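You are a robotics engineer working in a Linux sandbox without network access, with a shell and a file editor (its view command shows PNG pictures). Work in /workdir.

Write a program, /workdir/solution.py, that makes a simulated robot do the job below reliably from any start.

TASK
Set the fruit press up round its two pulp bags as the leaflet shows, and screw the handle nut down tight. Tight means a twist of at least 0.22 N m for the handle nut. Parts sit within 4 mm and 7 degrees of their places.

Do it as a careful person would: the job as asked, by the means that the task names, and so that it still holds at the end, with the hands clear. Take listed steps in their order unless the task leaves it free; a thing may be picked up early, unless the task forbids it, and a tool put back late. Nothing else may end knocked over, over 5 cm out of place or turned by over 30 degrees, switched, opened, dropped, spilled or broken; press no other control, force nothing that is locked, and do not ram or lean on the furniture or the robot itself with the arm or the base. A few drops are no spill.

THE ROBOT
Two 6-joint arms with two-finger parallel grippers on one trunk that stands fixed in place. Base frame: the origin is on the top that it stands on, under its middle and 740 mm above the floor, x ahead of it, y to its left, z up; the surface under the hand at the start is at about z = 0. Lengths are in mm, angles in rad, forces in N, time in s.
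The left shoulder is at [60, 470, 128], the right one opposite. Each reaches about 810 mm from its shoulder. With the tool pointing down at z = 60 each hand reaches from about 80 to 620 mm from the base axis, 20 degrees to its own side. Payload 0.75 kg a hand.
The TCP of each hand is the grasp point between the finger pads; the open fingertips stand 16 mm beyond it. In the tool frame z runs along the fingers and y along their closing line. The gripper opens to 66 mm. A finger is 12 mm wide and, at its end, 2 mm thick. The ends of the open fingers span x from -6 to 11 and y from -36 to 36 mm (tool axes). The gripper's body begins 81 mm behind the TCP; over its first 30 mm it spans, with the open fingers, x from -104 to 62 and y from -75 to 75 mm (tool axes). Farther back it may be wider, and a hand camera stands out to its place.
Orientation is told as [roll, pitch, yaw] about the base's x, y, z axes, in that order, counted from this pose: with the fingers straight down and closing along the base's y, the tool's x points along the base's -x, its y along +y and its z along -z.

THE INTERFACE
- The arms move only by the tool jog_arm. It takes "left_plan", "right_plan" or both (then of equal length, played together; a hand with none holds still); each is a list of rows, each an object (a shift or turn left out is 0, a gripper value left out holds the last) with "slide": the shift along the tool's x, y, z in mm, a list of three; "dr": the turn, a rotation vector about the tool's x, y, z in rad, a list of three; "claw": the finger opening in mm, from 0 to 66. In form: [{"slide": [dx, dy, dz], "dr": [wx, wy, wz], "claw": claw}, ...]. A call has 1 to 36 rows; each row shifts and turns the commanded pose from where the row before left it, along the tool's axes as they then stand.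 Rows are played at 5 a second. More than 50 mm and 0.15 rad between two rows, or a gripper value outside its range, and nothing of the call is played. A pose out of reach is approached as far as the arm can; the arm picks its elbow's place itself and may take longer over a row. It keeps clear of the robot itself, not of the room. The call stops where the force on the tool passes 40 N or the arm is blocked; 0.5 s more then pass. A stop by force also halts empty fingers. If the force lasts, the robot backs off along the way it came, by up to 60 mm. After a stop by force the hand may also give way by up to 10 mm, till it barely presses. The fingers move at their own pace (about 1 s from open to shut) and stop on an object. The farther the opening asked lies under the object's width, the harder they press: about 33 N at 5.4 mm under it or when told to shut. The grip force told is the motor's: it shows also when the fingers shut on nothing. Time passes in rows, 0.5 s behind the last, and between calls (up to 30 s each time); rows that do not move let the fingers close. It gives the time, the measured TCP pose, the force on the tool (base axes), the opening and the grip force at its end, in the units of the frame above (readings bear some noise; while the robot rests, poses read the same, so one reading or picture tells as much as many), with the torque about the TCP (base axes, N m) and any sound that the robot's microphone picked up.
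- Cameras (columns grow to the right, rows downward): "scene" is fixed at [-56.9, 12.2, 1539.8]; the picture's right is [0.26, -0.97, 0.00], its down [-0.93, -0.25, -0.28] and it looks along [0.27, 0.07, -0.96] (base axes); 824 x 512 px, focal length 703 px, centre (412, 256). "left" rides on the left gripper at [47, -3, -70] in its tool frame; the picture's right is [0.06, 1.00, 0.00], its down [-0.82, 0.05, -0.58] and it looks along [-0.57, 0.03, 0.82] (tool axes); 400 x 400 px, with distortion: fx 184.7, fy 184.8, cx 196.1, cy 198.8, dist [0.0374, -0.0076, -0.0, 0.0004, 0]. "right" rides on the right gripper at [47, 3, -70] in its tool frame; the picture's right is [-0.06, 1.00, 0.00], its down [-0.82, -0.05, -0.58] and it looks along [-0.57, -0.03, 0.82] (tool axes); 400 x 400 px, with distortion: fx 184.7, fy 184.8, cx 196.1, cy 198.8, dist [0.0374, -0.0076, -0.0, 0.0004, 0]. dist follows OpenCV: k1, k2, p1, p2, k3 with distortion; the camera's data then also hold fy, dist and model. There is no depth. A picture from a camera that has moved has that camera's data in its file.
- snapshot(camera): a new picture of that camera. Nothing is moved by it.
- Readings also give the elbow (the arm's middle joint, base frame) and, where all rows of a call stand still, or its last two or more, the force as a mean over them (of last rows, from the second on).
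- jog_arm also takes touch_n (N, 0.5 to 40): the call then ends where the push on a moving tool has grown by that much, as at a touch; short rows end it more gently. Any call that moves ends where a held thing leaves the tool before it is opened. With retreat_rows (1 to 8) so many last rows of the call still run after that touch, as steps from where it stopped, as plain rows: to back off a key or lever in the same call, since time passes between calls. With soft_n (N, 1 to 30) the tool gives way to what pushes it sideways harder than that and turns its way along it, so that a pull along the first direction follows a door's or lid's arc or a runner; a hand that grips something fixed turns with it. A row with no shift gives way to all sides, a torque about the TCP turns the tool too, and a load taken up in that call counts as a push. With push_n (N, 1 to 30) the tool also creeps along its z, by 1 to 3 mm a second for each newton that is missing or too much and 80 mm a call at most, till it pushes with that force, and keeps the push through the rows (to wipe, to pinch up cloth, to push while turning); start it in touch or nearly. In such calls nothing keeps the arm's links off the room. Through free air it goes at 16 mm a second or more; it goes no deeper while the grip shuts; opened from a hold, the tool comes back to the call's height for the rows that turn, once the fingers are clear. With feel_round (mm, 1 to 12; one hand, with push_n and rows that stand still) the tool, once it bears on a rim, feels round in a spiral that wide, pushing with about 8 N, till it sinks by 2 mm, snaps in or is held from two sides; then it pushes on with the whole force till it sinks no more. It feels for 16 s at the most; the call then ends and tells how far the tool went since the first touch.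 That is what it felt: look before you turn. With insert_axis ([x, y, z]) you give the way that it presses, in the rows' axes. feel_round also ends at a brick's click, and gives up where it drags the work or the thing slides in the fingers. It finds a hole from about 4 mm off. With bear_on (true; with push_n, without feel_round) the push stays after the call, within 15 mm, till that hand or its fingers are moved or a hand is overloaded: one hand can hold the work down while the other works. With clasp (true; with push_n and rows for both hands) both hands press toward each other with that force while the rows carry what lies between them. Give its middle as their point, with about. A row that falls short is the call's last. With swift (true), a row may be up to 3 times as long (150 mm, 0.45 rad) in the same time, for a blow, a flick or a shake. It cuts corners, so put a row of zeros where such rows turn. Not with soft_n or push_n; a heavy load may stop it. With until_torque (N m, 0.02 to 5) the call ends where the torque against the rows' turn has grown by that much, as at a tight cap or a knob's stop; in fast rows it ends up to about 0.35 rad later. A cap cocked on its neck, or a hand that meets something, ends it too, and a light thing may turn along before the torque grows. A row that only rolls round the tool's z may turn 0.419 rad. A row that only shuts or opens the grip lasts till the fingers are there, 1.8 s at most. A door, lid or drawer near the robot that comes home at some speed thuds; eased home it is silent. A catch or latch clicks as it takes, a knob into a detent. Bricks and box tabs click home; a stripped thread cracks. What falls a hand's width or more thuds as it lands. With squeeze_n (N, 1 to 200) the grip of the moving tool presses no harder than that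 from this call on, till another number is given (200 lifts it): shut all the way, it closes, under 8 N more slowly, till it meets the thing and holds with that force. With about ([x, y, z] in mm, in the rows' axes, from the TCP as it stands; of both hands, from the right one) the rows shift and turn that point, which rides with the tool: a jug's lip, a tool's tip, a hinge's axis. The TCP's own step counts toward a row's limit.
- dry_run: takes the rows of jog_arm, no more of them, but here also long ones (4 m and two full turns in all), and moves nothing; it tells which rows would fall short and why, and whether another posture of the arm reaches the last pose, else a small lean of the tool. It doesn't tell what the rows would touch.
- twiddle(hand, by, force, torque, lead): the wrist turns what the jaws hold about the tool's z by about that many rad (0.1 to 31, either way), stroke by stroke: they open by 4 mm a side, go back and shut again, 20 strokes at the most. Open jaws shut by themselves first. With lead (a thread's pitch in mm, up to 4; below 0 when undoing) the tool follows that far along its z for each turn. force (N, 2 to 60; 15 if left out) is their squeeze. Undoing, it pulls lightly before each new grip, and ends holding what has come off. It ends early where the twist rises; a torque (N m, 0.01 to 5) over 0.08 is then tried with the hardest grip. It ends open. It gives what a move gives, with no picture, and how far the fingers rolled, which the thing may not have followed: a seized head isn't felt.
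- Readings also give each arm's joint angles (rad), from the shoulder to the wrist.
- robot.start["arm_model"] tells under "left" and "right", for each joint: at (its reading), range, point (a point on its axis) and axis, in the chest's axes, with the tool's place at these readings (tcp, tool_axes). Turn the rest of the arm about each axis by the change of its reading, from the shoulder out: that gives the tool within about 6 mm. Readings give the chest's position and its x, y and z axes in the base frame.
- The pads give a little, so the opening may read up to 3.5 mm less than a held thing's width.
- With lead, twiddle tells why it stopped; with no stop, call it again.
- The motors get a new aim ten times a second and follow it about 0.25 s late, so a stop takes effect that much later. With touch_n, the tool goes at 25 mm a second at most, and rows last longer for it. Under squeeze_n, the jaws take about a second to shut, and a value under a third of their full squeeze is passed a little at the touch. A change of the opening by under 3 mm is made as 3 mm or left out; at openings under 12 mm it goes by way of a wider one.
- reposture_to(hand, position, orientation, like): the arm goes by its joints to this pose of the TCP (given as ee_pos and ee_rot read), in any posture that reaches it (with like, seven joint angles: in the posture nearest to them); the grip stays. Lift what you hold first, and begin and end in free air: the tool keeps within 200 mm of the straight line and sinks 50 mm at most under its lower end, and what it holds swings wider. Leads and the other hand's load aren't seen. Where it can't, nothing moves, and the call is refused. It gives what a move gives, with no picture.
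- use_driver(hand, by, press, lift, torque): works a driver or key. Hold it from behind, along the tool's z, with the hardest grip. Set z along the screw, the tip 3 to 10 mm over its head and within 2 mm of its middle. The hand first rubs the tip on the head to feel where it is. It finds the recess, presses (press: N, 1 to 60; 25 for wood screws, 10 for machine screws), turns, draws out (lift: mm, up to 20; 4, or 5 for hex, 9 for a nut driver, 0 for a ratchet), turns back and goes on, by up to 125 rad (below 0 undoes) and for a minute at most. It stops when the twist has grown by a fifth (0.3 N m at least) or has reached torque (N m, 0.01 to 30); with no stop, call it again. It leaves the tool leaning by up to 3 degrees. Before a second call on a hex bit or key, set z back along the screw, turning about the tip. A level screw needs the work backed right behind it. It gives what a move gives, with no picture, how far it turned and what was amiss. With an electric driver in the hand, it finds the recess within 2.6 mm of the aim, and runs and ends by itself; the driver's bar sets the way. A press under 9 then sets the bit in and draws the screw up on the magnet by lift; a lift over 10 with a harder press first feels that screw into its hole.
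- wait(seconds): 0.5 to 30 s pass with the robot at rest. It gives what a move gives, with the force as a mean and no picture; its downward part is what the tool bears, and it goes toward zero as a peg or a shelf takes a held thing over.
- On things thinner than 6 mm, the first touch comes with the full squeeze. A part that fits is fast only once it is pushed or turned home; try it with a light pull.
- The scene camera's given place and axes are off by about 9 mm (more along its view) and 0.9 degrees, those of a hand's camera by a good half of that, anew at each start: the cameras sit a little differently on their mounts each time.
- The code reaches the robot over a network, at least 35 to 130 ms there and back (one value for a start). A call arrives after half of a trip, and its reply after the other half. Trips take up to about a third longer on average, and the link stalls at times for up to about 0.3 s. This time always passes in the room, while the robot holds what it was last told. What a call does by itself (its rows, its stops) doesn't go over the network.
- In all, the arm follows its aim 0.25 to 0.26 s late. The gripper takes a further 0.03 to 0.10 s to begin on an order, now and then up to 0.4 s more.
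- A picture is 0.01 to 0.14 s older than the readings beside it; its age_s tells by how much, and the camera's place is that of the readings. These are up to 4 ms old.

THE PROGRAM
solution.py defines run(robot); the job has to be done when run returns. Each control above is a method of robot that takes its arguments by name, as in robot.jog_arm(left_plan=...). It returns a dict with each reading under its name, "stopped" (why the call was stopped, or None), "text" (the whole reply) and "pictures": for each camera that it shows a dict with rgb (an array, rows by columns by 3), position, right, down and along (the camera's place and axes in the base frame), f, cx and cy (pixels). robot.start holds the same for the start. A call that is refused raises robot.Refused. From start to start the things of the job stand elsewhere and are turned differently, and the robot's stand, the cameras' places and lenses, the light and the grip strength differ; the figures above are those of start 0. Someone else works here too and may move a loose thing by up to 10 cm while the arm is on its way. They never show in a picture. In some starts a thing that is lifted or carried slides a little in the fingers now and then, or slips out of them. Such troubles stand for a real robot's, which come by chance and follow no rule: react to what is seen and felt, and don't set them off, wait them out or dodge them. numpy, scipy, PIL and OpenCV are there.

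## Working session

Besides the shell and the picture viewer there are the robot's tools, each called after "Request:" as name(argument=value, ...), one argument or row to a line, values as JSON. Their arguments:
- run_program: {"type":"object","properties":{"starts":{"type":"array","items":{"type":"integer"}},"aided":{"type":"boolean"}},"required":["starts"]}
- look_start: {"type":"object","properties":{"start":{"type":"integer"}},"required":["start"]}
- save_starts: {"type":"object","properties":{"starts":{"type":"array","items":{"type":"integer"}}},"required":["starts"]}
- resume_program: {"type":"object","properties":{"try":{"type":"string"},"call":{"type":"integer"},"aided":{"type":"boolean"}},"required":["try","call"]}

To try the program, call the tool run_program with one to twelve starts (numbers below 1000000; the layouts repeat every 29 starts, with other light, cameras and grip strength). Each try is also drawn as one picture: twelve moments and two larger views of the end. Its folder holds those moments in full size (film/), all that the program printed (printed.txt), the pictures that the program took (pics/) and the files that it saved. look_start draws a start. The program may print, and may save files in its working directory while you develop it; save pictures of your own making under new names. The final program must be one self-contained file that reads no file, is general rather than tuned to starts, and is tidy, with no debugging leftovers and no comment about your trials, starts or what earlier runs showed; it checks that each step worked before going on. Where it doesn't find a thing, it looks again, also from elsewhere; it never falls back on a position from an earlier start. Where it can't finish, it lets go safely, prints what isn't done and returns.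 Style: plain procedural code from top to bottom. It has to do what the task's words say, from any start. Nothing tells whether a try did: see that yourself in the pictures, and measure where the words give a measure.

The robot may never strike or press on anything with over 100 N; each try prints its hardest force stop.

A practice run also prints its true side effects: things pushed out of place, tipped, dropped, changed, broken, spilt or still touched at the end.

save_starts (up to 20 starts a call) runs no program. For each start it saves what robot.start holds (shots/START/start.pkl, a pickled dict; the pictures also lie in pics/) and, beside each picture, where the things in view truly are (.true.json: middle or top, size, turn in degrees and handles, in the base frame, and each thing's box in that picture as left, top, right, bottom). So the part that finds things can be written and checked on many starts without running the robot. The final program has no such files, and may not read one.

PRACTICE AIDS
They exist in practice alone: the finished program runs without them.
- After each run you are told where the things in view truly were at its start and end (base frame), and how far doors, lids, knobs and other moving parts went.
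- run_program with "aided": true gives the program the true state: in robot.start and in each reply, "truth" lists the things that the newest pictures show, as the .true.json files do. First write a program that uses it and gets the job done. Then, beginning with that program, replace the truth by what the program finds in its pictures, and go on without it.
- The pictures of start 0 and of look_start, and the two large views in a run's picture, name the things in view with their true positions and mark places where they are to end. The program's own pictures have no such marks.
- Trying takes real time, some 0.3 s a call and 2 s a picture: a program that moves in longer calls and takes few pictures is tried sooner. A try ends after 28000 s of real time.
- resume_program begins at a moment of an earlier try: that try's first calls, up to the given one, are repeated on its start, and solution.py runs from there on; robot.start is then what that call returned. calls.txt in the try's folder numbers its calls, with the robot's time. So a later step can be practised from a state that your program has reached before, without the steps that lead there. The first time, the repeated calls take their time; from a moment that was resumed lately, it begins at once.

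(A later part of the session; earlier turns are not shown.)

```bash
cd /workdir; cat src/40_vision.py
```

```text
# ---------------------------------------------------------------- pictures

# Hue (degrees), hue tolerance and the least and most saturation, in log(R/G), log(B/G).
TINTS = {"red": (-5, 22, 0.25, 9), "purple": (42, 26, 0.25, 9), "green": (-150, 45, 0.15, 9),
         "wood": (-60, 20, 0.2, 0.9), "brass": (-77, 13, 0.6, 9)}
JOINT_DOUBT = np.array([0.9, 0.45, 0.35, 2.5, 2, 2.5]) * DEG
MOUNT_DOUBT = spread(0.4, 0.4, 0.4, 0.2, 0.2, 0.2)
STAND_DOUBT = spread(5.5, 2.5, 0.4, 0.3, 0.3, 0.1)
ARM_PLAY = spread(0.7, 0.7, 0.7, 0.15, 0.15, 0.15)


def ramp(value, width):
    return np.clip(0.5 + value / width, 0, 1)


def likeness(colours, rgb, white):
    """How well pixels match each named colour, from 0 to 1; white is the bare table's colour."""
    level = (rgb + 6) / (white + 6)
    red, blue = np.log(level[..., 0] / level[..., 1]), np.log(level[..., 2] / level[..., 1])
    hue, strength = np.arctan2(blue, red), np.hypot(red, blue)
    plain = ramp(0.3 - strength, 0.2)
    matches = []
    for colour in colours:
        if colour in TINTS:
            middle, tolerance, least, most = TINTS[colour]
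            match = (ramp(tolerance - abs(wrap(hue - middle * DEG)) / DEG, 12)
                     * ramp(strength - least, least * 0.7) * ramp(most - strength, 0.4))
        elif colour == "dark":
            match = plain * ramp(0.62 - level[..., 1], 0.25)
        elif colour == "pale":
            match = plain * ramp(level[..., 1] - 1.1, 0.2)
        else:
            match = plain
        if colour == "wood":
            glaring = ramp(rgb[..., 0] - 242, 12) * ramp(-blue - 0.1, 0.1) * ramp(0.3 - red, 0.1)
            match = np.maximum(match, glaring)
        if colour == "brass":
            match = np.maximum(match, ramp(rgb[..., :2].min(-1) - 222, 30) * ramp(-blue, 0.1))
        matches.append(match)
    return matches


def camera_pose(picture):
    pose = shift(*picture["position"])
    axes = np.array([picture["right"], picture["down"], picture["along"]]).T
    pose[:3, :3] = Rotation.from_matrix(axes).as_matrix()
    return pose


def project(lens, points):
    """Pixels of points given in the camera's frame."""
    depth = np.maximum(points[..., Z], 1)
    x, y = points[..., X] / depth, points[..., Y] / depth
    square = np.minimum(x * x + y * y, 3)
    gain = 1 + square * (lens.k1 + square * lens.k2)
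    return np.stack([x * gain * lens.fx + lens.cx, y * gain * lens.fy + lens.cy], -1)


def sample(image, pixels):
    pixels = pixels.astype(np.float32)
    return cv2.remap(image, pixels[..., 0], pixels[..., 1], cv2.INTER_LINEAR,
                     borderMode=cv2.BORDER_REPLICATE)


def in_sight(view, points):
    """Pixels of points in the camera's frame, and which are in the picture, clear of the robot."""
    pixels = project(view.lens, points)
    height, width = view.near.shape
    inside = ((pixels[..., 0] > 3) & (pixels[..., 0] < width - 4)
              & (pixels[..., 1] > 3) & (pixels[..., 1] < height - 4) & (points[..., Z] > 8))
    index = np.where(inside[..., None], pixels + 0.5, 0).astype(int)
    return pixels, inside & (points[..., Z] < view.near[index[..., 1], index[..., 0]])


def robot_depth(w, view, size):
    """For each pixel, the depth from which the robot itself is in the way."""
    near = np.full(size, 5000, np.int16)
    pieces = [(piece, arm is view.arm) for arm in w.arms for piece in
              arm_pieces(arm, arm.joints, arm.opening)[len(HAND_BOXES) * (arm is view.arm):]]
    seen = [(apply(inv(view.pose), piece), own) for piece, own in pieces]
    for points, own in sorted(seen, key=lambda item: -item[0][:, Z].min()):
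        chords = np.linspace(points[:, None], points[None], 7).reshape(-1, 3)
        chords = chords[chords[:, Z] > 3]
        if len(chords):
            hull = cv2.convexHull(np.clip(project(view.lens, chords), -2000, 2000).astype(np.int32))
            depth = int(chords[:, Z].min())
            cv2.fillConvexPoly(near, hull, depth)
            cv2.polylines(near, [hull], True, depth, 5 if own else 3)
    return near


def make_view(w, arm, picture):
    joints = solve_joints(arm.told, camera_pose(picture) @ inv(arm.told.mount))
    view = Record(arm=arm, lens=arm.lens, joints=joints, pose=tool_pose(arm, joints) @ arm.mount,
                  rgb=cv2.GaussianBlur(np.asarray(picture["rgb"], np.uint8), (0, 0), 0.6))
    view.near = robot_depth(w, view, view.rgb.shape[:2])
    spots = corners(np.arange(20, 700, 10), np.arange(-520, 520, 10), [0])
    pixels, clear = in_sight(view, apply(inv(view.pose), spots))
    view.table = view.rgb[tuple(pixels[clear].astype(int).T[::-1])].astype(np.float32)
    view.white = table_colour(view)
    return view


def table_colour(view):
    """The colour of the bare table in this picture."""
    bare = view.table[likeness(["grey"], view.table, view.arm.white)[0] > 0.5]
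    return np.median(bare, 0) if len(bare) > 100 else view.arm.white


def balance_white(w, views):
    for arm in w.arms:
        arm.white = np.median(np.vstack([view.table for view in views if view.arm is arm]), 0)
    for view in views:
        view.white = table_colour(view)


def mount_from_fingers(arm, rgb, opening):
    """Where the camera truly sits on the hand, from the outline of the fingers in its picture."""
    sides = [((9.07, 1.44, 15.77), (17.26, 19.04, -25), 1, np.linspace(0.06, 0.8, 14)),
             ((-0.96, 0.04, 15.77), (-15.49, 4.02, -25), -1, np.linspace(0.06, 0.8, 14)),
             ((9.07, 0.04, 15.77), (-0.96, 0.04, 15.77), -1, np.linspace(0.25, 0.75, 4))]
    points, runs = [], []
    for finger in (1, -1):
        for start, end, sense, shares in sides:
            start, end = (np.array([start, end]) + (0, opening / 2, 0)) * (1, finger, 1)
            points += [start + share * (end - start) for share in shares]
            runs += [sense * finger * unit(end - start)] * len(shares)
    points, ahead = (apply(inv(arm.told.mount), np.add(points, k * np.array(runs))) for k in (0, 1))
    across = unit(project(arm.lens, ahead) - project(arm.lens, points))[:, ::-1] * (-1, 1)
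    bright = cv2.GaussianBlur(np.asarray(rgb, np.float32).max(2), (0, 0), 0.8)
    offset = np.zeros(3)
    for pitch, count, gap, ceiling in ((1.2, 13, 2, 110), (0.4, 4, 1, 255), (0.1, 4, 1, 255)):
        trials = offset + pitch * corners(*[range(-count, count + 1)] * 3)
        pixels = project(arm.lens, points - trials[:, None])
        image = np.minimum(bright, ceiling)
        contrast = sample(image, pixels - gap * across) - sample(image, pixels + gap * across)
        offset = trials[contrast.mean(1).argmax()]
    return arm.told.mount @ shift(*offset)


# ---------------------------------------------------------------- fitting shapes to pictures

def covered(points, triangles):
    """Which points lie behind one of the triangles, all in the camera's frame."""
    a, b, c = triangles.astype(np.float32).swapaxes(0, 1)
    normal = np.cross(b - a, c - a)
    height = (normal * a).sum(1)
    a, b, c, normal, height = (part[height < 0] for part in (a, b, c, normal, height))
    points = (points - 0.8 * unit(points)).astype(np.float32)
    hit = points @ normal.T < height
    for u, v in ((a, b), (b, c), (c, a)):
        hit &= points @ np.cross(u, v).T <= 0
    return hit.any(1)


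def hidden(view, points, scene):
    """Which points, in the camera's frame, lie behind a thing of the scene."""
    behind = np.zeros(len(points), bool)
    rays, to_camera = unit(points), inv(view.pose)
    for thing in scene:
        seen = to_camera @ thing.pose
        middle = apply(seen, thing.shape.middle)[0]
        close = ~behind & (middle @ middle - (rays @ middle) ** 2 < thing.shape.radius ** 2)
        if close.any():
            behind[close] = covered(points[close], apply(seen, thing.shape.triangles))
    return behind


def edge_points(view, thing, scene):
    """Points on the thing's edges that the view should show, in the thing's own frame."""
    seen = inv(view.pose) @ thing.pose
    start, end, one, other = thing.shape.edges.swapaxes(0, 1)
    toward = inv(seen)[:3, 3] - start
    front, also = (toward * one).sum(1) > 0, (toward * other).sum(1) > 0
    chosen = np.flatnonzero((front != also) | (thing.shape.sharp & front & also))
    a, b = (project(view.lens, apply(seen, ends[chosen])) for ends in (start, end))
    lengths = np.minimum(norm(a - b, axis=1), 400) / 3
    marks = np.arange(0.5, lengths.sum())
    slot = np.searchsorted(np.cumsum(lengths), marks)
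    edge = chosen[slot]
    run = (end - start)[edge]
    points = end[edge] - run * ((np.cumsum(lengths)[slot] - marks) / lengths[slot])[:, None]
    outward = (np.cross(run, toward[edge]) * (one + other)[edge]).sum(1)
    run = unit(run) * np.where(outward < 0, -1, 1)[:, None]
    clear = in_sight(view, apply(seen, points))[1]
    clear[clear] = ~hidden(view, apply(seen, points[clear]), scene)
    points, run, edge = points[clear], run[clear], edge[clear]
    rays = unit(apply(seen, points))
    beside = 2000 * (rays + 0.012 * unit(np.cross(rays, run @ seen[:3, :3].T)))
    alike = [item for item in scene if item.shape.colour == thing.shape.colour]
    stark = (front != also)[edge] & ~hidden(view, beside, alike) & (thing.shape.colour != "grey")
    return Record(view=view, thing=thing, points=points, runs=run, stark=stark,
                  drawn=thing.shape.drawn[edge])


def find_edges(pair, span):
    """Looks for edges up to span pixels to either side of where the pair's points should be."""
    view, seen = pair.view, inv(pair.view.pose) @ pair.thing.pose
    points = apply(seen, pair.points)
    pixels = project(view.lens, points)
    along = unit(project(view.lens, apply(seen, pair.points + 0.05 * pair.runs)) - pixels)
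    across = along[:, ::-1] * (-1, 1)
    pitch = 1.0 if span > 4 else 0.5
    offsets = np.arange(-span - 3, span + 3.01, pitch)
    line = pixels[:, None] + offsets[:, None] * across[:, None]
    profile = sum(sample(view.rgb, line + k * along[:, None]) / np.float32(3) for k in (-1.2, 0, 1.2))
    match = likeness([pair.thing.shape.colour], profile, view.white)[0]
    far, close = int(2 / pitch), int(1 / pitch)
    slope = norm(profile[:, 2:] - profile[:, :-2], axis=2) / (3.46 * pitch)
    index = np.arange(far + close, len(offsets) - far - close)
    before, peak, after = slope[:, index - 2], slope[:, index - 1], slope[:, index]
    inner, outer = match[:, index - far], match[:, index + far]
    fitting = np.where(pair.stark[:, None], inner * (1 - 0.8 * outer), 0.6 * inner * (1 + outer) / 2)
    fitting = np.where(pair.drawn[:, None], 0.6 * np.maximum(inner, outer), fitting)
    worth = (peak > before) * (peak >= after) * ramp(peak - 5, 7) * (0.04 + 0.96 * fitting)
    place = offsets[index] + pitch * (before - after) / np.minimum(
        2 * (before + after) - 4 * peak, -1e-6)
    best = np.argsort(-worth, 1)[:, :5]
    pair.offsets, pair.worth = (np.take_along_axis(part, best, 1) for part in (place, worth))
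    gradient = np.stack([((project(view.lens, points + 0.01 * axis) - pixels) * across).sum(1)
                         for axis in np.eye(3)], 1) @ view.pose[:3, :3].T * 100
    pair.rates = np.c_[gradient, np.cross(apply(view.pose, points), gradient)]
    pair.noise = np.hypot(0.45, 0.3 * norm(gradient, axis=1))


def calibration_twists(view):
    """How one standard error in each joint, the camera's mount and the arm's stand moves a view."""
    arm = view.arm
    return np.c_[joint_twists(arm, view.joints) * JOINT_DOUBT,
                 twists(view.pose @ inv(arm.mount)) @ MOUNT_DOUBT, twists(arm.stand) @ STAND_DOUBT]


def adjust(views, things, scene, spans, carrier=None, free_views=True, calibrate=False):
    """Moves views and things, each within its doubt, till their edges lie on the pictures' edges.

    A held thing moves with the carrier's view. Each thing is told its support: the share of its
    edge points that found an edge. Returns the unknowns, in standard errors, by their owners.
    """
    causes = {id(view): {id(view): twists(view.pose @ inv(view.arm.mount)) @ ARM_PLAY}
              if free_views else {} for view in views}
    if calibrate:
        for view in views:
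            causes[id(view)][view.arm.name] = calibration_twists(view)
    for thing in things:
        causes[id(thing)] = {id(thing): twists(thing.pose) @ thing.doubt}
        if thing.held:
            causes[id(thing)].update(causes[id(carrier)])
    widths = {key: block.shape[1] for cause in causes.values() for key, block in cause.items()}
    slots = {key: slice(end - widths[key], end)
             for key, end in zip(widths, np.cumsum(list(widths.values())))}
    size = sum(widths.values())
    basis = {owner: np.zeros((6, size)) for owner in causes}
    for owner, cause in causes.items():
        for key, block in cause.items():
            basis[owner][:, slots[key]] = block
    origins = [(item, item.pose) for item in views + things]
    pairs = [edge_points(view, thing, scene) for view in views for thing in things]
    pairs = [pair for pair in pairs if len(pair.points) >= 6]
    unknowns, earlier = np.zeros(size), np.zeros(size)
    if calibrate:
        for view in views:
            earlier[slots[view.arm.name]] = view.arm.errors
    for span in spans:
        for pair in pairs:
            find_edges(pair, span)
        before = unknowns
        for blur in np.geomspace(span / 2, max(span / 5, 0.5), 4):
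            information, pull = np.eye(size), -unknowns - earlier
            for pair in pairs:
                lever = basis[id(pair.thing)] - basis[id(pair.view)]
                used = np.flatnonzero(lever.any(0))
                miss = pair.offsets - (pair.rates @ (lever @ (unknowns - before)))[:, None]
                votes = pair.worth * np.exp(-0.5 * (miss / np.maximum(blur, pair.noise)[:, None]) ** 2)
                total = votes.sum(1)
                weight = min(1, 80 / len(total)) / (total + 0.3) / np.maximum(blur, pair.noise) ** 2
                stiffness = pair.rates.T @ (pair.rates * (weight * total)[:, None])
                information[np.ix_(used, used)] += lever[:, used].T @ stiffness @ lever[:, used]
                pull += lever.T @ (pair.rates.T @ (weight * (votes * miss).sum(1)))
                pair.support = np.minimum(votes.max(1) / 0.5, 1)
            unknowns = unknowns + np.linalg.solve(information, pull)
        for item, origin in origins:
            item.pose = origin @ step_pose(np.linalg.solve(twists(origin), basis[id(item)] @ unknowns))
    for item, _ in origins:
        support = np.concatenate([[0]] + [pair.support for pair in pairs
                                          if item is pair.thing or item is pair.view])
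        item.support, item.points_seen = support.mean(), len(support) - 1
    return Record(unknowns=unknowns, slots=slots, covariance=inv(information), pairs=pairs)
```

```bash
cd /workdir; cat src/50_search.py src/55_fallen.py
```

```text
# ---------------------------------------------------------------- searching the table

CELL = 4.0
LEVELS = np.array([5, 13, 21, 31, 44, 60, 82, 108.0])
WHOLE_TABLE = ((30, 830), (-720, 740))
LEAST_MERIT = 0.27
NOTHING = 5000.0


def depth_of(view, things):
    """For each pixel, how far the nearest of these things is; they come out a little too wide."""
    depth = np.full(np.array(view.near.shape) // 2, NOTHING, np.float32)
    for thing in things:
        points = apply(inv(view.pose) @ thing.pose, thing.shape.skin)
        pixels = (project(view.lens, points) + 0.5) / 2
        inside = ((pixels >= 0) & (pixels < depth.shape[::-1])).all(1) & (points[:, Z] > 20)
        np.minimum.at(depth, tuple(pixels[inside].astype(int).T[::-1]), points[inside, Z].astype(np.float32))
    return cv2.erode(depth, np.ones((3, 3))).repeat(2, 0).repeat(2, 1)


def texture(view):
    """How busy the picture is round each pixel, from 0 to 1."""
    contrast = cv2.morphologyEx(view.rgb[..., 1], cv2.MORPH_GRADIENT, np.ones((5, 5)))
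    return ramp(contrast / view.white[1] - 0.2, 0.25)


def colour_volume(w, views, area, kinds):
    """For each cell above the table, the share of the views that see a kind's colour there.

    Where a view shows a known thing of that colour, it has no say.
    """
    colours = sorted({w.shapes[kind].colour for kind in kinds})
    xs, ys = (np.arange(*side, CELL) for side in area)
    cells = np.stack(np.meshgrid(xs, ys, LEVELS, indexing="ij"), -1).astype(np.float32)
    cells = cells.reshape(len(xs), -1, 3)
    tallies = np.zeros((len(colours), 2) + cells.shape[:2], np.float32)
    for view in views:
        image = view.rgb.astype(np.float32)
        points = apply(inv(view.pose).astype(np.float32), cells)
        pixels, clear = in_sight(view, points)
        weight = clear * np.clip((800 - norm(points, axis=-1)) / 400, 0, 1)
        for (votes, total), colour, match in zip(tallies, colours, likeness(colours, image, view.white)):
            if colour == "grey":
                match = match * texture(view)
            known = depth_of(view, [thing for thing in w.things if thing.shape.colour == colour])
            voice = weight * (sample(cv2.dilate(known, np.ones((3, 3))), pixels) >= NOTHING)
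            votes += voice * sample(match.astype(np.float32), pixels)
            total += voice
    shares = (tallies[:, 0] / (tallies[:, 1] + 0.15)).reshape(len(colours), len(xs), len(ys), -1)
    return Record(xs=xs, ys=ys, shares=dict(zip(colours, shares)))


def template(shape, pose):
    """What the colour volume should hold round a thing: weights, level by level, summing to 0."""
    half = int((shape.radius + norm(shape.middle[:2])) / CELL) + 6
    cells = np.stack(np.meshgrid(*[np.arange(-half, half + 1) * CELL] * 2, indexing="ij"), -1)
    skin = apply(pose, shape.skin)
    size = int(half * CELL + 260) // 2
    share = np.zeros((len(LEVELS),) + cells.shape[:2], np.float32)
    for slant in -arc(0.8, np.pi / 3 if shape.colour == "pale" else np.pi * 5 / 6, 6):
        shadow = np.zeros((2 * size, 2 * size), np.float32)
        spots = np.round((skin[:, :2] - skin[:, 2:] * slant) / 2).astype(int) + size
        shadow[spots[:, Y], spots[:, X]] = 1
        shadow = cv2.morphologyEx(shadow, cv2.MORPH_CLOSE, np.ones((3, 3)))
        share += [sample(shadow, (cells - z * slant) / 2 + size) / 6 for z in LEVELS]
    core = share ** 4
    around = cv2.dilate((core.max(0) > 0.5).astype(np.uint8), np.ones((9, 9)))
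    halo = (1 - share) ** 4 * around * (LEVELS < skin[:, Z].max() + 30)[:, None, None]
    return core / core.sum() - halo / halo.sum()


def candidates(volume, shape, poses, count):
    """The places where the volume looks most like the thing in one of these poses, best first."""
    shares = np.ascontiguousarray(np.moveaxis(volume.shares[shape.colour], -1, 0))
    scores = np.array([sum(cv2.filter2D(level, -1, weights, borderType=cv2.BORDER_CONSTANT)
                           for level, weights in zip(shares, template(shape, pose)) if weights.any())
                       for pose in poses])
    best = scores.max(0)
    peaks = np.argwhere((best == cv2.dilate(best, np.ones((9, 9)))) & (best > 0.03))
    peaks = peaks[np.argsort(-best[tuple(peaks.T)])[:count]]
    return [shift(volume.xs[i], volume.ys[j]) @ poses[scores[:, i, j].argmax()] for i, j in peaks]


def make_thing(w, kind, pose, doubt=None):
    return Record(kind=kind, shape=w.shapes[kind], pose=pose, doubt=doubt, held=False,
                  placed=False, regrips=0, support=0.0, points_seen=0, merit=0.0)


def of_kind(w, kind):
    return [thing for thing in w.things if thing.kind == kind]


def middle_of(thing):
    return apply(thing.pose, thing.shape.middle)[0]


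def resting_doubt(pose, distance, degrees, height=0.01):
    """Uncertainty of a thing that may shift and turn on what it rests on."""
    level = pose[:3, :3].T
    return block_diag(level, level) @ spread(distance, distance, height, height / 3, height / 3,
                                             degrees)


def views_of(views, point, count):
    """The nearest views that have this point in sight."""
    seen = [apply(inv(view.pose), point) for view in views]
    order = np.argsort([norm(spot) for spot in seen])
    return [views[k] for k in order if in_sight(views[k], seen[k])[1].all()][:count]


def filling(views, thing, scene):
    """The share of the thing's visible skin that has its colour, and how much of it is visible."""
    skin = apply(thing.pose, thing.shape.skin[::len(thing.shape.skin) // 150])
    others, matches = [item for item in scene if item is not thing], [np.zeros(0)]
    for view in views:
        points = apply(inv(view.pose), skin)
        pixels, clear = in_sight(view, points)
        clear[clear] = ~hidden(view, points[clear], others)
        rgb = sample(view.rgb, pixels + circle(1, 0, 4)[:, None, :2])[:, clear].astype(np.float32)
        matches.append(likeness([thing.shape.colour], rgb, view.white)[0].max(0))
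    matches = np.concatenate(matches)
    return matches.sum() / (len(matches) + 1), len(matches) / len(skin)


def merit_of(w, views, thing):
    """How well a fitted thing agrees with the views in edges and colour, from 0 to 1."""
    return thing.support * filling(views, thing, w.things)[0] * min(1, thing.points_seen / 150)


def overlaps(thing, others):
    """Whether the thing would share its room with another."""
    skin = apply(thing.pose, thing.shape.skin[::5])
    for other in others:
        local = apply(inv(other.pose), skin)
        inside = ((local > other.shape.low - 4) & (local < other.shape.high + 4)).all(1).mean()
        if inside > (0.15 if other.kind == thing.kind else 0.45):
            return True
    return False


def best_fit(w, views, kind, guesses, slack=4):
    """The thing of this kind that fits the views best, starting from each guess of its pose."""
    views = views_of(views, apply(guesses[0], w.shapes[kind].middle)[0], 9)
    trials = [make_thing(w, kind, pose, resting_doubt(pose, slack, 12)) for pose in guesses]
    for spans, keep in (((slack + 3, 4), 3), ((3, 2), 1)):
        for trial in trials:
            adjust(views, [trial], w.things + [trial], spans, free_views=False)
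        trials = sorted(trials, key=lambda trial: -trial.support)[:keep]
    trials[0].merit = merit_of(w, views, trials[0])
    return trials[0]


def upright(pose):
    return pose[Z, Z] > 0.9


def rack_slots(w, pose):
    """If this pose is over the rack, poses along the nearest of its lanes."""
    for rack in of_kind(w, "rack"):
        x, y, _ = apply(inv(rack.pose), pose[:3, 3])[0]
        if abs(x) < 54 and abs(y) < 148:
            lane = 34.2 * np.round(x / 34.2).clip(-1, 1)
            return list(rack.pose @ shift(lane, y + np.array([0, -10, 10]), RACK_FLOOR))
    return []


def grounded(w, pose):
    """An upright pose, set on the table or in the rack."""
    height = RACK_FLOOR if rack_slots(w, pose) else 0
    return shift(z=height - pose[Z, 3]) @ pose if upright(pose) else pose


def look_alikes(w, kind, pose):
    """This pose of a thing, and others that are easily mistaken for it."""
    if not upright(pose):
        middle = shift(*w.shapes[kind].middle)
        return pose @ middle @ [np.eye(4), *(turn(axis, np.pi) for axis in (X, Y, Z))] @ inv(middle)
    if kind == "stave":
        return [pose, *pose @ shift(np.array([0, -4, -8])) @ turn(Z, np.pi)]
    return [pose]


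def guesses_near(w, kind, pose):
    """Poses to start fitting from, for a thing that the colour volume puts about here."""
    if kind == "leaflet":
        return pose @ shift(y=np.arange(-180, 181, 15))
    if not upright(pose):
        return look_alikes(w, kind, pose)
    step = {"base": 15, "floor": 15, "hoop": 15, "bag": 60, "stave": 60}.get(kind, 180)
    spins = turn(Z, np.arange(0, KINDS[kind].period, step) * DEG)
    if kind != "stave":
        return pose @ spins
    slots = [slot @ turn(Z, angle) for slot in rack_slots(w, pose) for angle in (0, np.pi)]
    return [*grounded(w, pose) @ spins, *slots]


def missing(w):
    return [kind for kind, entry in KINDS.items() if len(of_kind(w, kind)) < entry.count]


def discover(w, views, volume, kind, slack=4, fallen=False):
    """Adds the missing things of this kind to the scene, as far as the views show them."""
    shape, wanted = w.shapes[kind], KINDS[kind].count - len(of_kind(w, kind))
    fixed = kind in ("rack", "leaflet")
    yaws = np.arange(-12, 13, 4) if fixed else np.arange(0, KINDS[kind].period, 30)
    families = [turn(Z, yaws * DEG)]
    if fallen and kind in FALLEN:
        families.append(turn(Z, np.arange(0, 180, 12) * DEG) @ stances(kind, shape)[1])
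    found = []
    for poses in families:
        spots = [pose for pose in candidates(volume, shape, poses, 30)
                 if not overlaps(make_thing(w, kind, pose), w.things)]
        found += [best_fit(w, views, kind, guesses_near(w, kind, pose), slack)
                  for pose in spots[:2 * wanted + (10 if kind == "stave" else 3)]]
    for thing in sorted(found, key=lambda thing: -thing.merit):
        if kind in missing(w) and thing.merit > LEAST_MERIT / 2 and not overlaps(thing, w.things):
            pose = grounded(w, thing.pose) if kind == "stave" else thing.pose
            thing = best_fit(w, views, kind, look_alikes(w, kind, pose), 2)
            if thing.merit > LEAST_MERIT:
                w.things.append(thing)


def discover_missing(w, views, area, fallen=False):
    if missing(w):
        volume = colour_volume(w, views, area, missing(w))
        for kind in missing(w):
            discover(w, views, volume, kind, fallen=fallen)


def recalibrate(w, views, spans, slack):
    """Fits the arms' joint offsets, mounts and stands so that all views agree on the things."""
    for thing in w.things:
        thing.doubt = resting_doubt(thing.pose, slack, 3)
    fit = adjust(views, w.things, w.things, spans, calibrate=True)
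    for arm in w.arms:
        error = fit.unknowns[fit.slots[arm.name]]
        arm.errors = arm.errors + error
        arm.offsets = JOINT_DOUBT * arm.errors[:6]
        arm.mount = step_pose(MOUNT_DOUBT @ error[6:12]) @ arm.mount
        arm.stand = arm.stand @ step_pose(STAND_DOUBT @ error[12:])
    for view in views:
        view.pose = tool_pose(view.arm, view.joints) @ view.arm.mount


def map_table(w, views):
    """Finds the press, calibrates the arms on it and on the bulky things, then finds the rest."""
    balance_white(w, views)
    volume = colour_volume(w, views, WHOLE_TABLE, ["base"])
    spots = candidates(volume, w.shapes["base"], [np.eye(4)], 1)
    if not spots:
        raise RuntimeError("the press base is not to be seen")
    w.things = [make_thing(w, "base", spots[0])]
    for spans in ((30, 20), (16, 10), (8, 5)):
        recalibrate(w, views, spans, 15)
    guesses = guesses_near(w, "base", w.things.pop().pose)
    w.things = [best_fit(w, views, "base", guesses)]
    recalibrate(w, views, (6, 4), 10)
    bulky = ("rack", "bag", "plate", "floor")
    volume = colour_volume(w, views, WHOLE_TABLE, bulky)
    for kind in bulky:
        discover(w, views, volume, kind, 8)
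    for spans in ((10, 6), (5, 3)):
        recalibrate(w, views, spans, 10)
    w.things = of_kind(w, "base") + of_kind(w, "rack")
    for spans in ((5, 3), (3, 2)):
        discover_missing(w, views, WHOLE_TABLE)
        recalibrate(w, views, spans, 6)
    recalibrate(w, views, (2, 2), 6)


def refit(w, views, thing, guesses):
    """Fits a known thing afresh, and forgets it if the views do not show it."""
    w.things = [item for item in w.things if item is not thing]
    found = best_fit(w, views, thing.kind, guesses)
    if found.merit > LEAST_MERIT:
        thing.pose, thing.merit = found.pose, found.merit
        w.things.append(thing)


def loose_things(w):
    return [thing for thing in w.things if thing.kind in STEPS and not thing.placed]


def update_map(w, views, area):
    """Checks the loose things that the views show in this area, and seeks the missing ones."""
    for thing in loose_things(w):
        inside = all(low < at < high for at, (low, high) in zip(middle_of(thing), area))
        if inside and not thing.held and filling(views, thing, w.things)[1] > 0.8:
            refit(w, views, thing, [thing.pose])
    discover_missing(w, views, area, fallen=True)


# ---------------------------------------------------------------- finding things that have fallen

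def evidence(w, views, colour, area):
    """For each cell over the area, how strongly the views speak for an unknown thing of this colour."""
    axes = [np.arange(*side, CELL) for side in (*area, (-CELL, 275))]
    cells = np.stack(np.meshgrid(*axes, indexing="ij"), -1).astype(np.float32)
    votes, voices = np.zeros((2,) + cells.shape[:3], np.float32)
    for view in views:
        depth = depth_of(view, w.things)
        alike = depth_of(view, [thing for thing in w.things if thing.shape.colour == colour])
        match = likeness([colour], view.rgb.astype(np.float32), view.white)[0].astype(np.float32)
        match = np.maximum(match, cv2.dilate(match, np.ones((3, 3))) - 0.3)
        news = np.where(alike < np.minimum(depth + 5, NOTHING), 0.15, 1)
        if colour == "grey":
            news *= np.maximum(texture(view), cv2.dilate(depth, np.ones((7, 7))) < NOTHING)
        gain = (match * news - 1.5 * (1 - match)).astype(np.float32)
        for rows in np.array_split(np.arange(len(cells)), len(cells) // 20):
            points = apply(inv(view.pose).astype(np.float32), cells[rows].reshape(len(rows), -1, 3))
            pixels, clear = in_sight(view, points)
            weight = (clear * (points[..., Z] < sample(depth, pixels) + 8)
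                      * np.clip((800 - points[..., Z]) / 400, 0, 1)).reshape(votes[rows].shape)
            votes[rows] += weight * sample(gain, pixels).reshape(weight.shape)
            voices[rows] += weight
    volume = Record(values=np.pad((votes / (voices + 1.5))[1:-1, 1:-1, 1:-1], 1, constant_values=-2),
                    origin=cells[0, 0, 0])
    known = np.vstack([w.fixtures] + [apply(thing.pose, thing.shape.skin) for thing in w.things])
    np.minimum.at(volume.values, cell_index(volume, known), -0.3)
    return volume


def cell_index(volume, points):
    index = ((points - volume.origin) / CELL + 0.5).astype(int)
    return tuple(np.moveaxis(np.clip(index, 0, np.array(volume.values.shape) - 1), -1, 0))


def likely_poses(volume, shape, count):
    """Poses of any kind in which the shape fills the volume's best cells, by a random climb."""
    random, size = np.random.default_rng(0), 12000
    points = random.choice(shape.skin, 90) - shape.middle
    odds = np.clip(volume.values.ravel().astype(float), 1e-3, None) ** 5
    seeds = np.unravel_index(random.choice(len(odds), size, p=odds / odds.sum()), volume.values.shape)
    poses = shift(*(volume.origin + CELL * np.transpose(seeds)).T)
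    poses[:, :3, :3] = Rotation.from_quat(random.normal(size=(size, 4))).as_matrix()
    poses = poses @ shift(*-random.choice(points, size).T)
    scores = volume.values[cell_index(volume, apply(poses, points))].mean(1)
    for keep, rounds, step in ((3000, 8, 9), (1000, 20, 6), (400, 40, 3), (200, 40, 1.5)):
        best = np.argsort(-scores)[:keep]
        poses, scores = poses[best], scores[best]
        for _ in range(rounds):
            nudge = random.normal(size=(keep, 6)) * step * (random.random((keep, 6)) < 0.45)
            trials = shift(*nudge.T[:3])
            trials[:, :3, :3] = Rotation.from_rotvec(nudge[:, 3:] * 2 / shape.radius).as_matrix()
            trials = poses @ trials
            gains = volume.values[cell_index(volume, apply(trials, points))].mean(1)
            poses[gains > scores], scores = trials[gains > scores], np.maximum(gains, scores)
    chosen, skin = [], cKDTree(shape.skin - shape.middle)
    for pose in poses[np.argsort(-scores)][:(scores > 0.05).sum()]:
        if all(skin.query(apply(inv(other) @ pose, points))[0].max() > 9 for other in chosen):
            chosen.append(pose)
        if len(chosen) == count:
            break
    return [pose @ shift(*-shape.middle) for pose in chosen]


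def flips(shape, pose):
    """The pose, and the same turned over about each of its axes."""
    middle = shift(*shape.middle)
    return pose @ middle @ [np.eye(4), *(turn(axis, np.pi) for axis in (X, Y, Z))] @ inv(middle)


def free_fit(w, views, kind, pose):
    """The thing fitted to the views from this pose on, with freedom to tilt and rise."""
    thing = make_thing(w, kind, pose)
    views = views_of(views, middle_of(thing), 8)
    for spans in ((6, 4), (3, 2)):
        thing.doubt = twists(shift(*thing.shape.middle)) @ spread(3, 3, 3, 5, 5, 5)
        adjust(views, [thing], w.things + [thing], spans, free_views=False)
    thing.merit = merit_of(w, views, thing)
    return thing


def discover_fallen(w, views, area, kind):
    """The best fit for one more thing of this kind, whichever way it lies, or None."""
    shape = w.shapes[kind]
    poses = likely_poses(evidence(w, views, shape.colour, area), shape, 8)
    fits = sorted((free_fit(w, views, kind, pose) for pose in poses), key=lambda fit: -fit.merit)
    fits += [free_fit(w, views, kind, pose) for fit in fits[:3] for pose in flips(shape, fit.pose)]
    return max(fits, key=lambda fit: fit.merit, default=None)
```

```bash
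cd /workdir; cat src/60_room.py src/70_motion.py
```

```text
# ---------------------------------------------------------------- keeping clear

BACK_WALL, SIDE_WALLS, FAR = 795.0, 800.0, 60.0
PARKED = np.array([0.1, -0.8, 1.9, 0, 1.6, 0])
JOINT_LEVERS = np.array([500, 450, 350, 140, 200, 110.0])


def box_balls(sides, cell):
    """Balls (x, y, z, radius) that fill a box."""
    counts = [max(1, round((high - low) / cell)) for low, high in sides]
    centres = corners(*[np.linspace(*side, 2 * n + 1)[1::2] for side, n in zip(sides, counts)])
    return np.c_[centres, np.full(len(centres), 0.5 * norm(np.ptp(sides, axis=1) / counts))]


def finger_balls():
    balls = []
    for z in (14.5, 11.5, 8, 3.5, -2, -9, -17, -27, -39, -53, -68):
        low, high, inner, outer = finger_section(z)
        radius = (outer - inner) / 2 + 0.6
        balls += [(x, (inner + outer) / 2, z, radius)
                  for x in np.linspace(low + 0.8 * radius, high - 0.8 * radius, 3)]
    return np.array(balls)


FINGER = finger_balls()
BODY = np.vstack([box_balls(sides, 26) for sides in HAND_BOXES])
HAND = np.vstack([FINGER, FINGER * (1, -1, 1, 1), BODY])
HAND_SPREAD = np.outer(np.repeat([0.5, -0.5, 0], [len(FINGER), len(FINGER), len(BODY)]), (0, 1, 0))
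FORE_BALLS = np.array([(x, 0, 0, 42) for x in range(0, 331, 30)], float)
UPPER_BALLS = np.array([(max(0, z - 240), 0, z, 52) for z in range(180, 301, 40)], float)
RADII = np.r_[HAND[:, 3], FORE_BALLS[:, 3], UPPER_BALLS[:, 3]]


def hand_centres(opening):
    return HAND[:, :3] + np.multiply.outer(opening, HAND_SPREAD)


def ball_centres(arm, joints, opening):
    upper, fore, _, tool = links(arm, joints)
    return np.concatenate([apply(tool, hand_centres(opening)), apply(fore, FORE_BALLS[:, :3]),
                           apply(upper, UPPER_BALLS[:, :3])], -2)


def arm_skin(arm, joints, opening):
    """Points all over the arm in one posture or several."""
    directions = unit(np.delete(corners(*[(-1, 0, 1)] * 3), 13, 0))
    centres = ball_centres(arm, joints, opening)
    return (centres[..., None, :] + RADII[:, None, None] * directions).reshape(-1, 3)


def fixtures():
    """Points all over the arms' pedestals and the camera post between them."""
    solids = [lathe([(55, 0), (55, 50), (30, 60), (30, 700)])]
    solids += [lathe([(108, 0), (108, 30), (98, 35), (98, 165)], centre=(60, y)) for y in (470, -470)]
    return np.vstack([skin_points(vertices[faces], 6) for vertices, faces in solids])


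def other_arm(w, arm):
    return w.arms[arm is w.arms[0]]


def make_room(w, without=(), extra=()):
    """All that stands on the table, but for some things, and with some more points."""
    points = [apply(thing.pose, thing.shape.skin) for thing in w.things
              if not thing.held and not any(thing is item for item in without)]
    return cKDTree(np.vstack([w.fixtures, *points, *extra]), 32, False, balanced_tree=False)


def room_round(w, arm):
    """The room as this arm finds it, with the other arm in it."""
    other = other_arm(w, arm)
    extra = [arm_skin(other, other.joints, other.opening)]
    if other.load:
        extra.append(apply(other.load.pose, other.load.shape.skin))
    return make_room(w, extra=extra)


def ball_gaps(room, centres, radii, far):
    """How far each ball is from the room, the table and the walls, up to far."""
    gaps = np.empty(centres.shape[:-1])
    for group in (radii < 13, (radii >= 13) & (radii < 35), radii >= 35):
        if group.any():
            gaps[..., group] = room.query(centres[..., group, :], eps=0.03,
                                          distance_upper_bound=far + radii[group].max())[0]
    planes = np.minimum(BACK_WALL - centres[..., X], SIDE_WALLS - abs(centres[..., Y]))
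    return np.minimum(np.minimum(gaps, np.minimum(planes, centres[..., Z] + 2.5)) - radii, far)


def clearance(room, arm, joints, opening, load=None, far=FAR):
    """The least gap between the arm, with a load given by points in its tool's frame, and all else."""
    centres = ball_centres(arm, joints, opening)
    gaps = ball_gaps(room, centres, RADII, far).min(-1)
    bulky = np.flatnonzero((HAND[:, 3] > 10) & (HAND[:, Z] > -130))[::2]
    points, radii = centres[..., bulky, :], RADII[bulky]
    if load is not None:
        carried, size = apply(tool_pose(arm, joints), load), np.full(len(load), 3.0)
        gaps = np.minimum(gaps, ball_gaps(room, carried, size, far).min(-1))
        points, radii = np.concatenate([points, carried[..., ::4, :]], -2), np.r_[radii, size[::4]]
    limbs = np.r_[len(HAND):len(HAND) + 9:2, len(RADII) - len(UPPER_BALLS):len(RADII)]
    own = norm(points[..., None, :] - centres[..., None, limbs, :], axis=-1)
    return np.minimum(gaps, 2 * (own - radii[:, None] - RADII[limbs] + 8).min((-1, -2)))


def load_points(arm):
    if not arm.load:
        return None
    skin = arm.load.shape.skin
    cells = np.round(skin / 13).astype(int) @ [1 << 24, 1 << 12, 1]
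    return apply(arm.grip, skin[np.unique(cells, return_index=True)[1]])


def burden(arm, joints, kind):
    """A price for carrying such a thing far from the shoulder; infinite where that would stall."""
    torque = shoulder_load(arm, joints, MASSES.get(kind, 0))
    return np.where(torque < 12.4, 4 * np.clip(torque - 11.2, 0, None) ** 2, np.inf)


def way_points(arm, goal, extra):
    """Postures above the straight way to the goal, and extra ones scattered round it."""
    direct = np.linspace(arm.joints, goal, 5)
    tools = tool_pose(arm, direct)
    inward = unit((arm.stand - tools)[:, :2, 3]).T
    lifted = [reach(arm, shift(*(back * inward), up) @ tools)
              for up in (60, 130, 210) for back in (0, 90, 190)]
    drawn = [reach(arm, tools[[0, -1]] @ shift(z=-back)) for back in (40, 100)]
    folded = [direct + share * (PARKED - direct) * (0, 1, 1, 0, 0.5, 0) for share in (0.2, 0.5, 1)]
    nodes = np.vstack(lifted + drawn + folded)
    nodes = nodes[~np.isnan(nodes[:, 0])]
    random = np.random.default_rng(extra)
    scattered = random.choice(np.vstack([nodes, direct, direct]), extra) + random.normal(
        size=(extra, 6)) * random.uniform(10, 70, (extra, 1)) / JOINT_LEVERS
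    return np.vstack([nodes, np.clip(scattered, JOINT_LOW, JOINT_HIGH)])


def find_route(w, arm, goal):
    """A way to the goal that keeps high and wide of all things, as joint angles and gaps, or None."""
    room, load = room_round(w, arm), load_points(arm)
    ends = np.array([arm.joints, goal])
    end_gaps = clearance(room, arm, ends, arm.opening, load)

    def toll(joints):
        gaps = clearance(room, arm, joints, arm.opening, load)
        away = norm((joints[:, None] - ends) * JOINT_LEVERS, axis=-1)
        needed = np.minimum((end_gaps - 2 + 0.12 * away).min(1), 14)
        points = HAND[:1, :3] if load is None else load
        height = apply(tool_pose(arm, joints), points)[..., Z].min(-1)
        cost = 1 + 8 * (1 - gaps / FAR) ** 3 + np.clip(170 - height, 0, None) / 25
        if arm.load:
            cost += np.minimum(burden(arm, joints, arm.load.kind), 20)
        return np.where(gaps > needed, cost, np.inf), gaps

    for extra in (0, 60, 200):
        nodes = np.vstack([ends, way_points(arm, goal, extra)])
        tolls = toll(nodes)[0]
        lengths = norm((nodes[:, None] - nodes) * JOINT_LEVERS, axis=-1) + 1e-3
        costs, legs = lengths * (tolls[:, None] + tolls) / 2 + 40, {}
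        best, route = np.inf, None
        while len(legs) < (150 if route is None else 25):
            total, previous = dijkstra(costs, indices=1, return_predecessors=True)
            if best <= 1.1 * total[0]:
                break
            stops = [0]
            while stops[-1] != 1:
                stops.append(previous[stops[-1]])
            chain = list(zip(stops, stops[1:]))
            for a, b in set(chain) - set(legs):
                joints = np.linspace(nodes[a], nodes[b], int(lengths[a, b] / 18) + 2)[1:]
                cost, gaps = toll(joints)
                legs[a, b] = np.c_[joints, gaps]
                costs[a, b] = costs[b, a] = lengths[a, b] * cost.mean() + 40
            if sum(costs[leg] for leg in chain) < best:
                best, route = sum(costs[leg] for leg in chain), np.vstack([legs[leg] for leg in chain])
        if route is not None:
            return route[:, :6], route[:, 6]
    return None


# ---------------------------------------------------------------- moving the arms

# Per joint, in rad: the lag from friction, and what each mm of the hand's lever adds to it and to the sag.
FRICTION_LAG = np.array([2.8, -1.8, 2.5, 2.5, 3, 2]) / 1e3
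FRICTION_GROWTH = np.array([0, 3.1, 1.5, 0, 0, 0]) / 1e5
SAG_GROWTH = np.array([0, 3.7, 3, 0, 0, 0]) / 1e5
TURN_LEVER = 333.0


def tool_reading(reply, arm):
    pose = shift(*reply[arm.name + "_ee_pos"])
    pose[:3, :3] = Rotation.from_euler("xyz", reply[arm.name + "_ee_rot"]).as_matrix()
    return pose @ FINGERS_DOWN


def set_joints(arm, joints):
    arm.joints, arm.tool = joints, tool_pose(arm, joints)
    if arm.load:
        arm.load.pose = arm.tool @ arm.grip


def take_readings(w, reply):
    for arm in w.arms:
        set_joints(arm, solve_joints(arm.told, tool_reading(reply, arm)))
        arm.opening = float(reply[arm.name + "_grip_width"])
        arm.force = np.array(reply[arm.name + "_ft_force"])
        arm.torque = np.array(reply[arm.name + "_ft_torque"])


def jog(w, arm, rows, **options):
    """Plays the rows. Raises if the load is lost or the arm is stopped; a torque stop is returned."""
    for first in range(0, len(rows), 36):
        reply = w.robot.jog_arm(**{arm.name + "_plan": rows[first:first + 36]}, **options)
        take_readings(w, reply)
        stop = reply["stopped"]
        if stop:
            arm.lead = np.array([0, 1, 1, 0, 0, 0.0])
        if arm.load and (arm.opening < arm.held_width / 2 or "left the tool" in str(stop)):
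            lost, arm.load = arm.load, None
            w.things = [thing for thing in w.things if thing is not lost]
            raise RuntimeError(f"a {lost.kind} slipped out of the {arm.name} hand")
        if stop and "until_torque" not in options:
            raise RuntimeError(f"the {arm.name} arm was {stop.split(';')[0]}")
        if stop:
            return stop
    return None


def set_fingers(w, arm, opening, **options):
    jog(w, arm, [{"claw": float(opening)}], **options)


def straight(start, end, spacing=8):
    """Poses along the straight way from one pose to another, without the first."""
    step = pose_step(inv(start) @ end)
    count = int(max(norm(step[:3]), TURN_LEVER * norm(step[3:])) / spacing) + 1
    return np.array([start @ step_pose(step * (k + 1) / count) for k in range(count)])


def aims_for(arm, joints):
    """Tool poses that lead the soft arm through these postures against its weight and friction."""
    upper, fore, _, tool = links(arm.told, joints)
    levers = np.zeros_like(joints)
    for k, link in ((1, upper), (2, fore)):
        levers[:, k] = norm((tool @ shift(z=-110) - link)[:, :2, 3], axis=1)
    bands = np.maximum(FRICTION_LAG + FRICTION_GROWTH * levers, 0.002)
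    leads = [arm.lead]
    for change in np.diff(joints, axis=0):
        leads.append(np.clip(leads[-1] + change / 0.002, -1, 1))
    arm.lead = leads[-1]
    return tool_pose(arm.told, joints + bands * leads - SAG_GROWTH * levers)


def drive(w, arm, path, pace, opening=None, **options):
    """Runs the arm through these joint angles at so many mm a row."""
    path = np.vstack([arm.joints, path])
    tools = tool_pose(arm.told, path)
    steps = np.array([pose_step(step) for step in inv(tools[:-1]) @ tools[1:]])
    lengths = np.max([norm(steps[:, :3], axis=1), TURN_LEVER * norm(steps[:, 3:], axis=1),
                      230 * abs(np.diff(path, axis=0)).max(1)], 0) + 1e-6
    along = np.r_[0, np.cumsum(lengths)]
    fine = np.linspace(0, along[-1], 200)
    speed = np.interp(fine, along[1:], np.broadcast_to(pace, lengths.shape))
    speed[[0, -1]] = np.minimum(speed[[0, -1]], 2)
    speed = np.sqrt((speed ** 2 + 24 * abs(fine[:, None] - fine)).min(1))
    clock = np.r_[0, np.cumsum(np.diff(fine) * 2 / (speed[1:] + speed[:-1]))]
    marks = np.interp(np.linspace(0, clock[-1], int(clock[-1]) + 2), clock, fine)
    joints = np.stack([np.interp(marks, along, angles) for angles in path.T], 1)
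    aims = aims_for(arm, joints)
    aims = np.vstack([aims[:1]] + [straight(*pair, 49.5) for pair in zip(aims, aims[1:])])
    rows = [{"slide": step[:3].tolist(), "dr": step[3:].tolist()}
            for step in map(pose_step, inv(aims[:-1]) @ aims[1:])]
    if opening is not None:
        rows[-min(len(rows), 6)]["claw"] = float(opening)
    return jog(w, arm, rows, **options)


def glide(w, arm, tool, pace=10, opening=None):
    drive(w, arm, solve_joints(arm, straight(arm.tool, tool)), pace, opening)


def misfit(tool, goal, points):
    """How far the worst of these points of the tool is from its goal; the height counts less."""
    return norm((apply(tool, points) - apply(goal, points)) * (1, 1, 0.45), axis=1).max()


def settle(w, arm, tool, tolerance, points=corners([4], [-25, 25], [16])):
    """Corrects the soft arm until the given points of the tool are within the tolerance."""
    for attempt in range(8):
        error = misfit(arm.tool, tool, points)
        if error < tolerance * (1 + attempt / 8):
            return
        glide(w, arm, arm.tool @ step_pose(pose_step(inv(arm.tool) @ tool) * (1 - 0.6 / (1 + error))), 6)


def go(w, arm, goal, opening=None):
    """Takes the arm to the goal if there is a clear way, and tells whether there was."""
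    if norm((goal - arm.joints) * JOINT_LEVERS) < (40 if goal is PARKED else 2):
        if opening and abs(opening - arm.opening) > 1:
            set_fingers(w, arm, opening)
        return True
    route = find_route(w, arm, goal)
    if route is None:
        return False
    path, gaps = route
    drive(w, arm, path, np.clip(0.9 * gaps, 8, 38), opening)
    if norm((arm.tool - tool_pose(arm, goal))[:3, 3]) > 22:
        set_joints(arm, goal)
        drive(w, arm, path[:-8:-1], 12)
        raise RuntimeError(f"the {arm.name} arm met something on its way")
    return True


def travel(w, arm, goal, opening=None):
    """Takes the arm to the goal, parking the other arm if it bars all ways."""
    if not go(w, arm, goal, opening):
        if not (go(w, other_arm(w, arm), PARKED) and go(w, arm, goal, opening)):
            raise RuntimeError(f"the {arm.name} arm finds no clear way")


def look(w, arm):
    picture = w.robot.snapshot(camera=arm.name)["pictures"][arm.name]
    view = make_view(w, arm, picture)
    set_joints(arm, view.joints)
    return view
```

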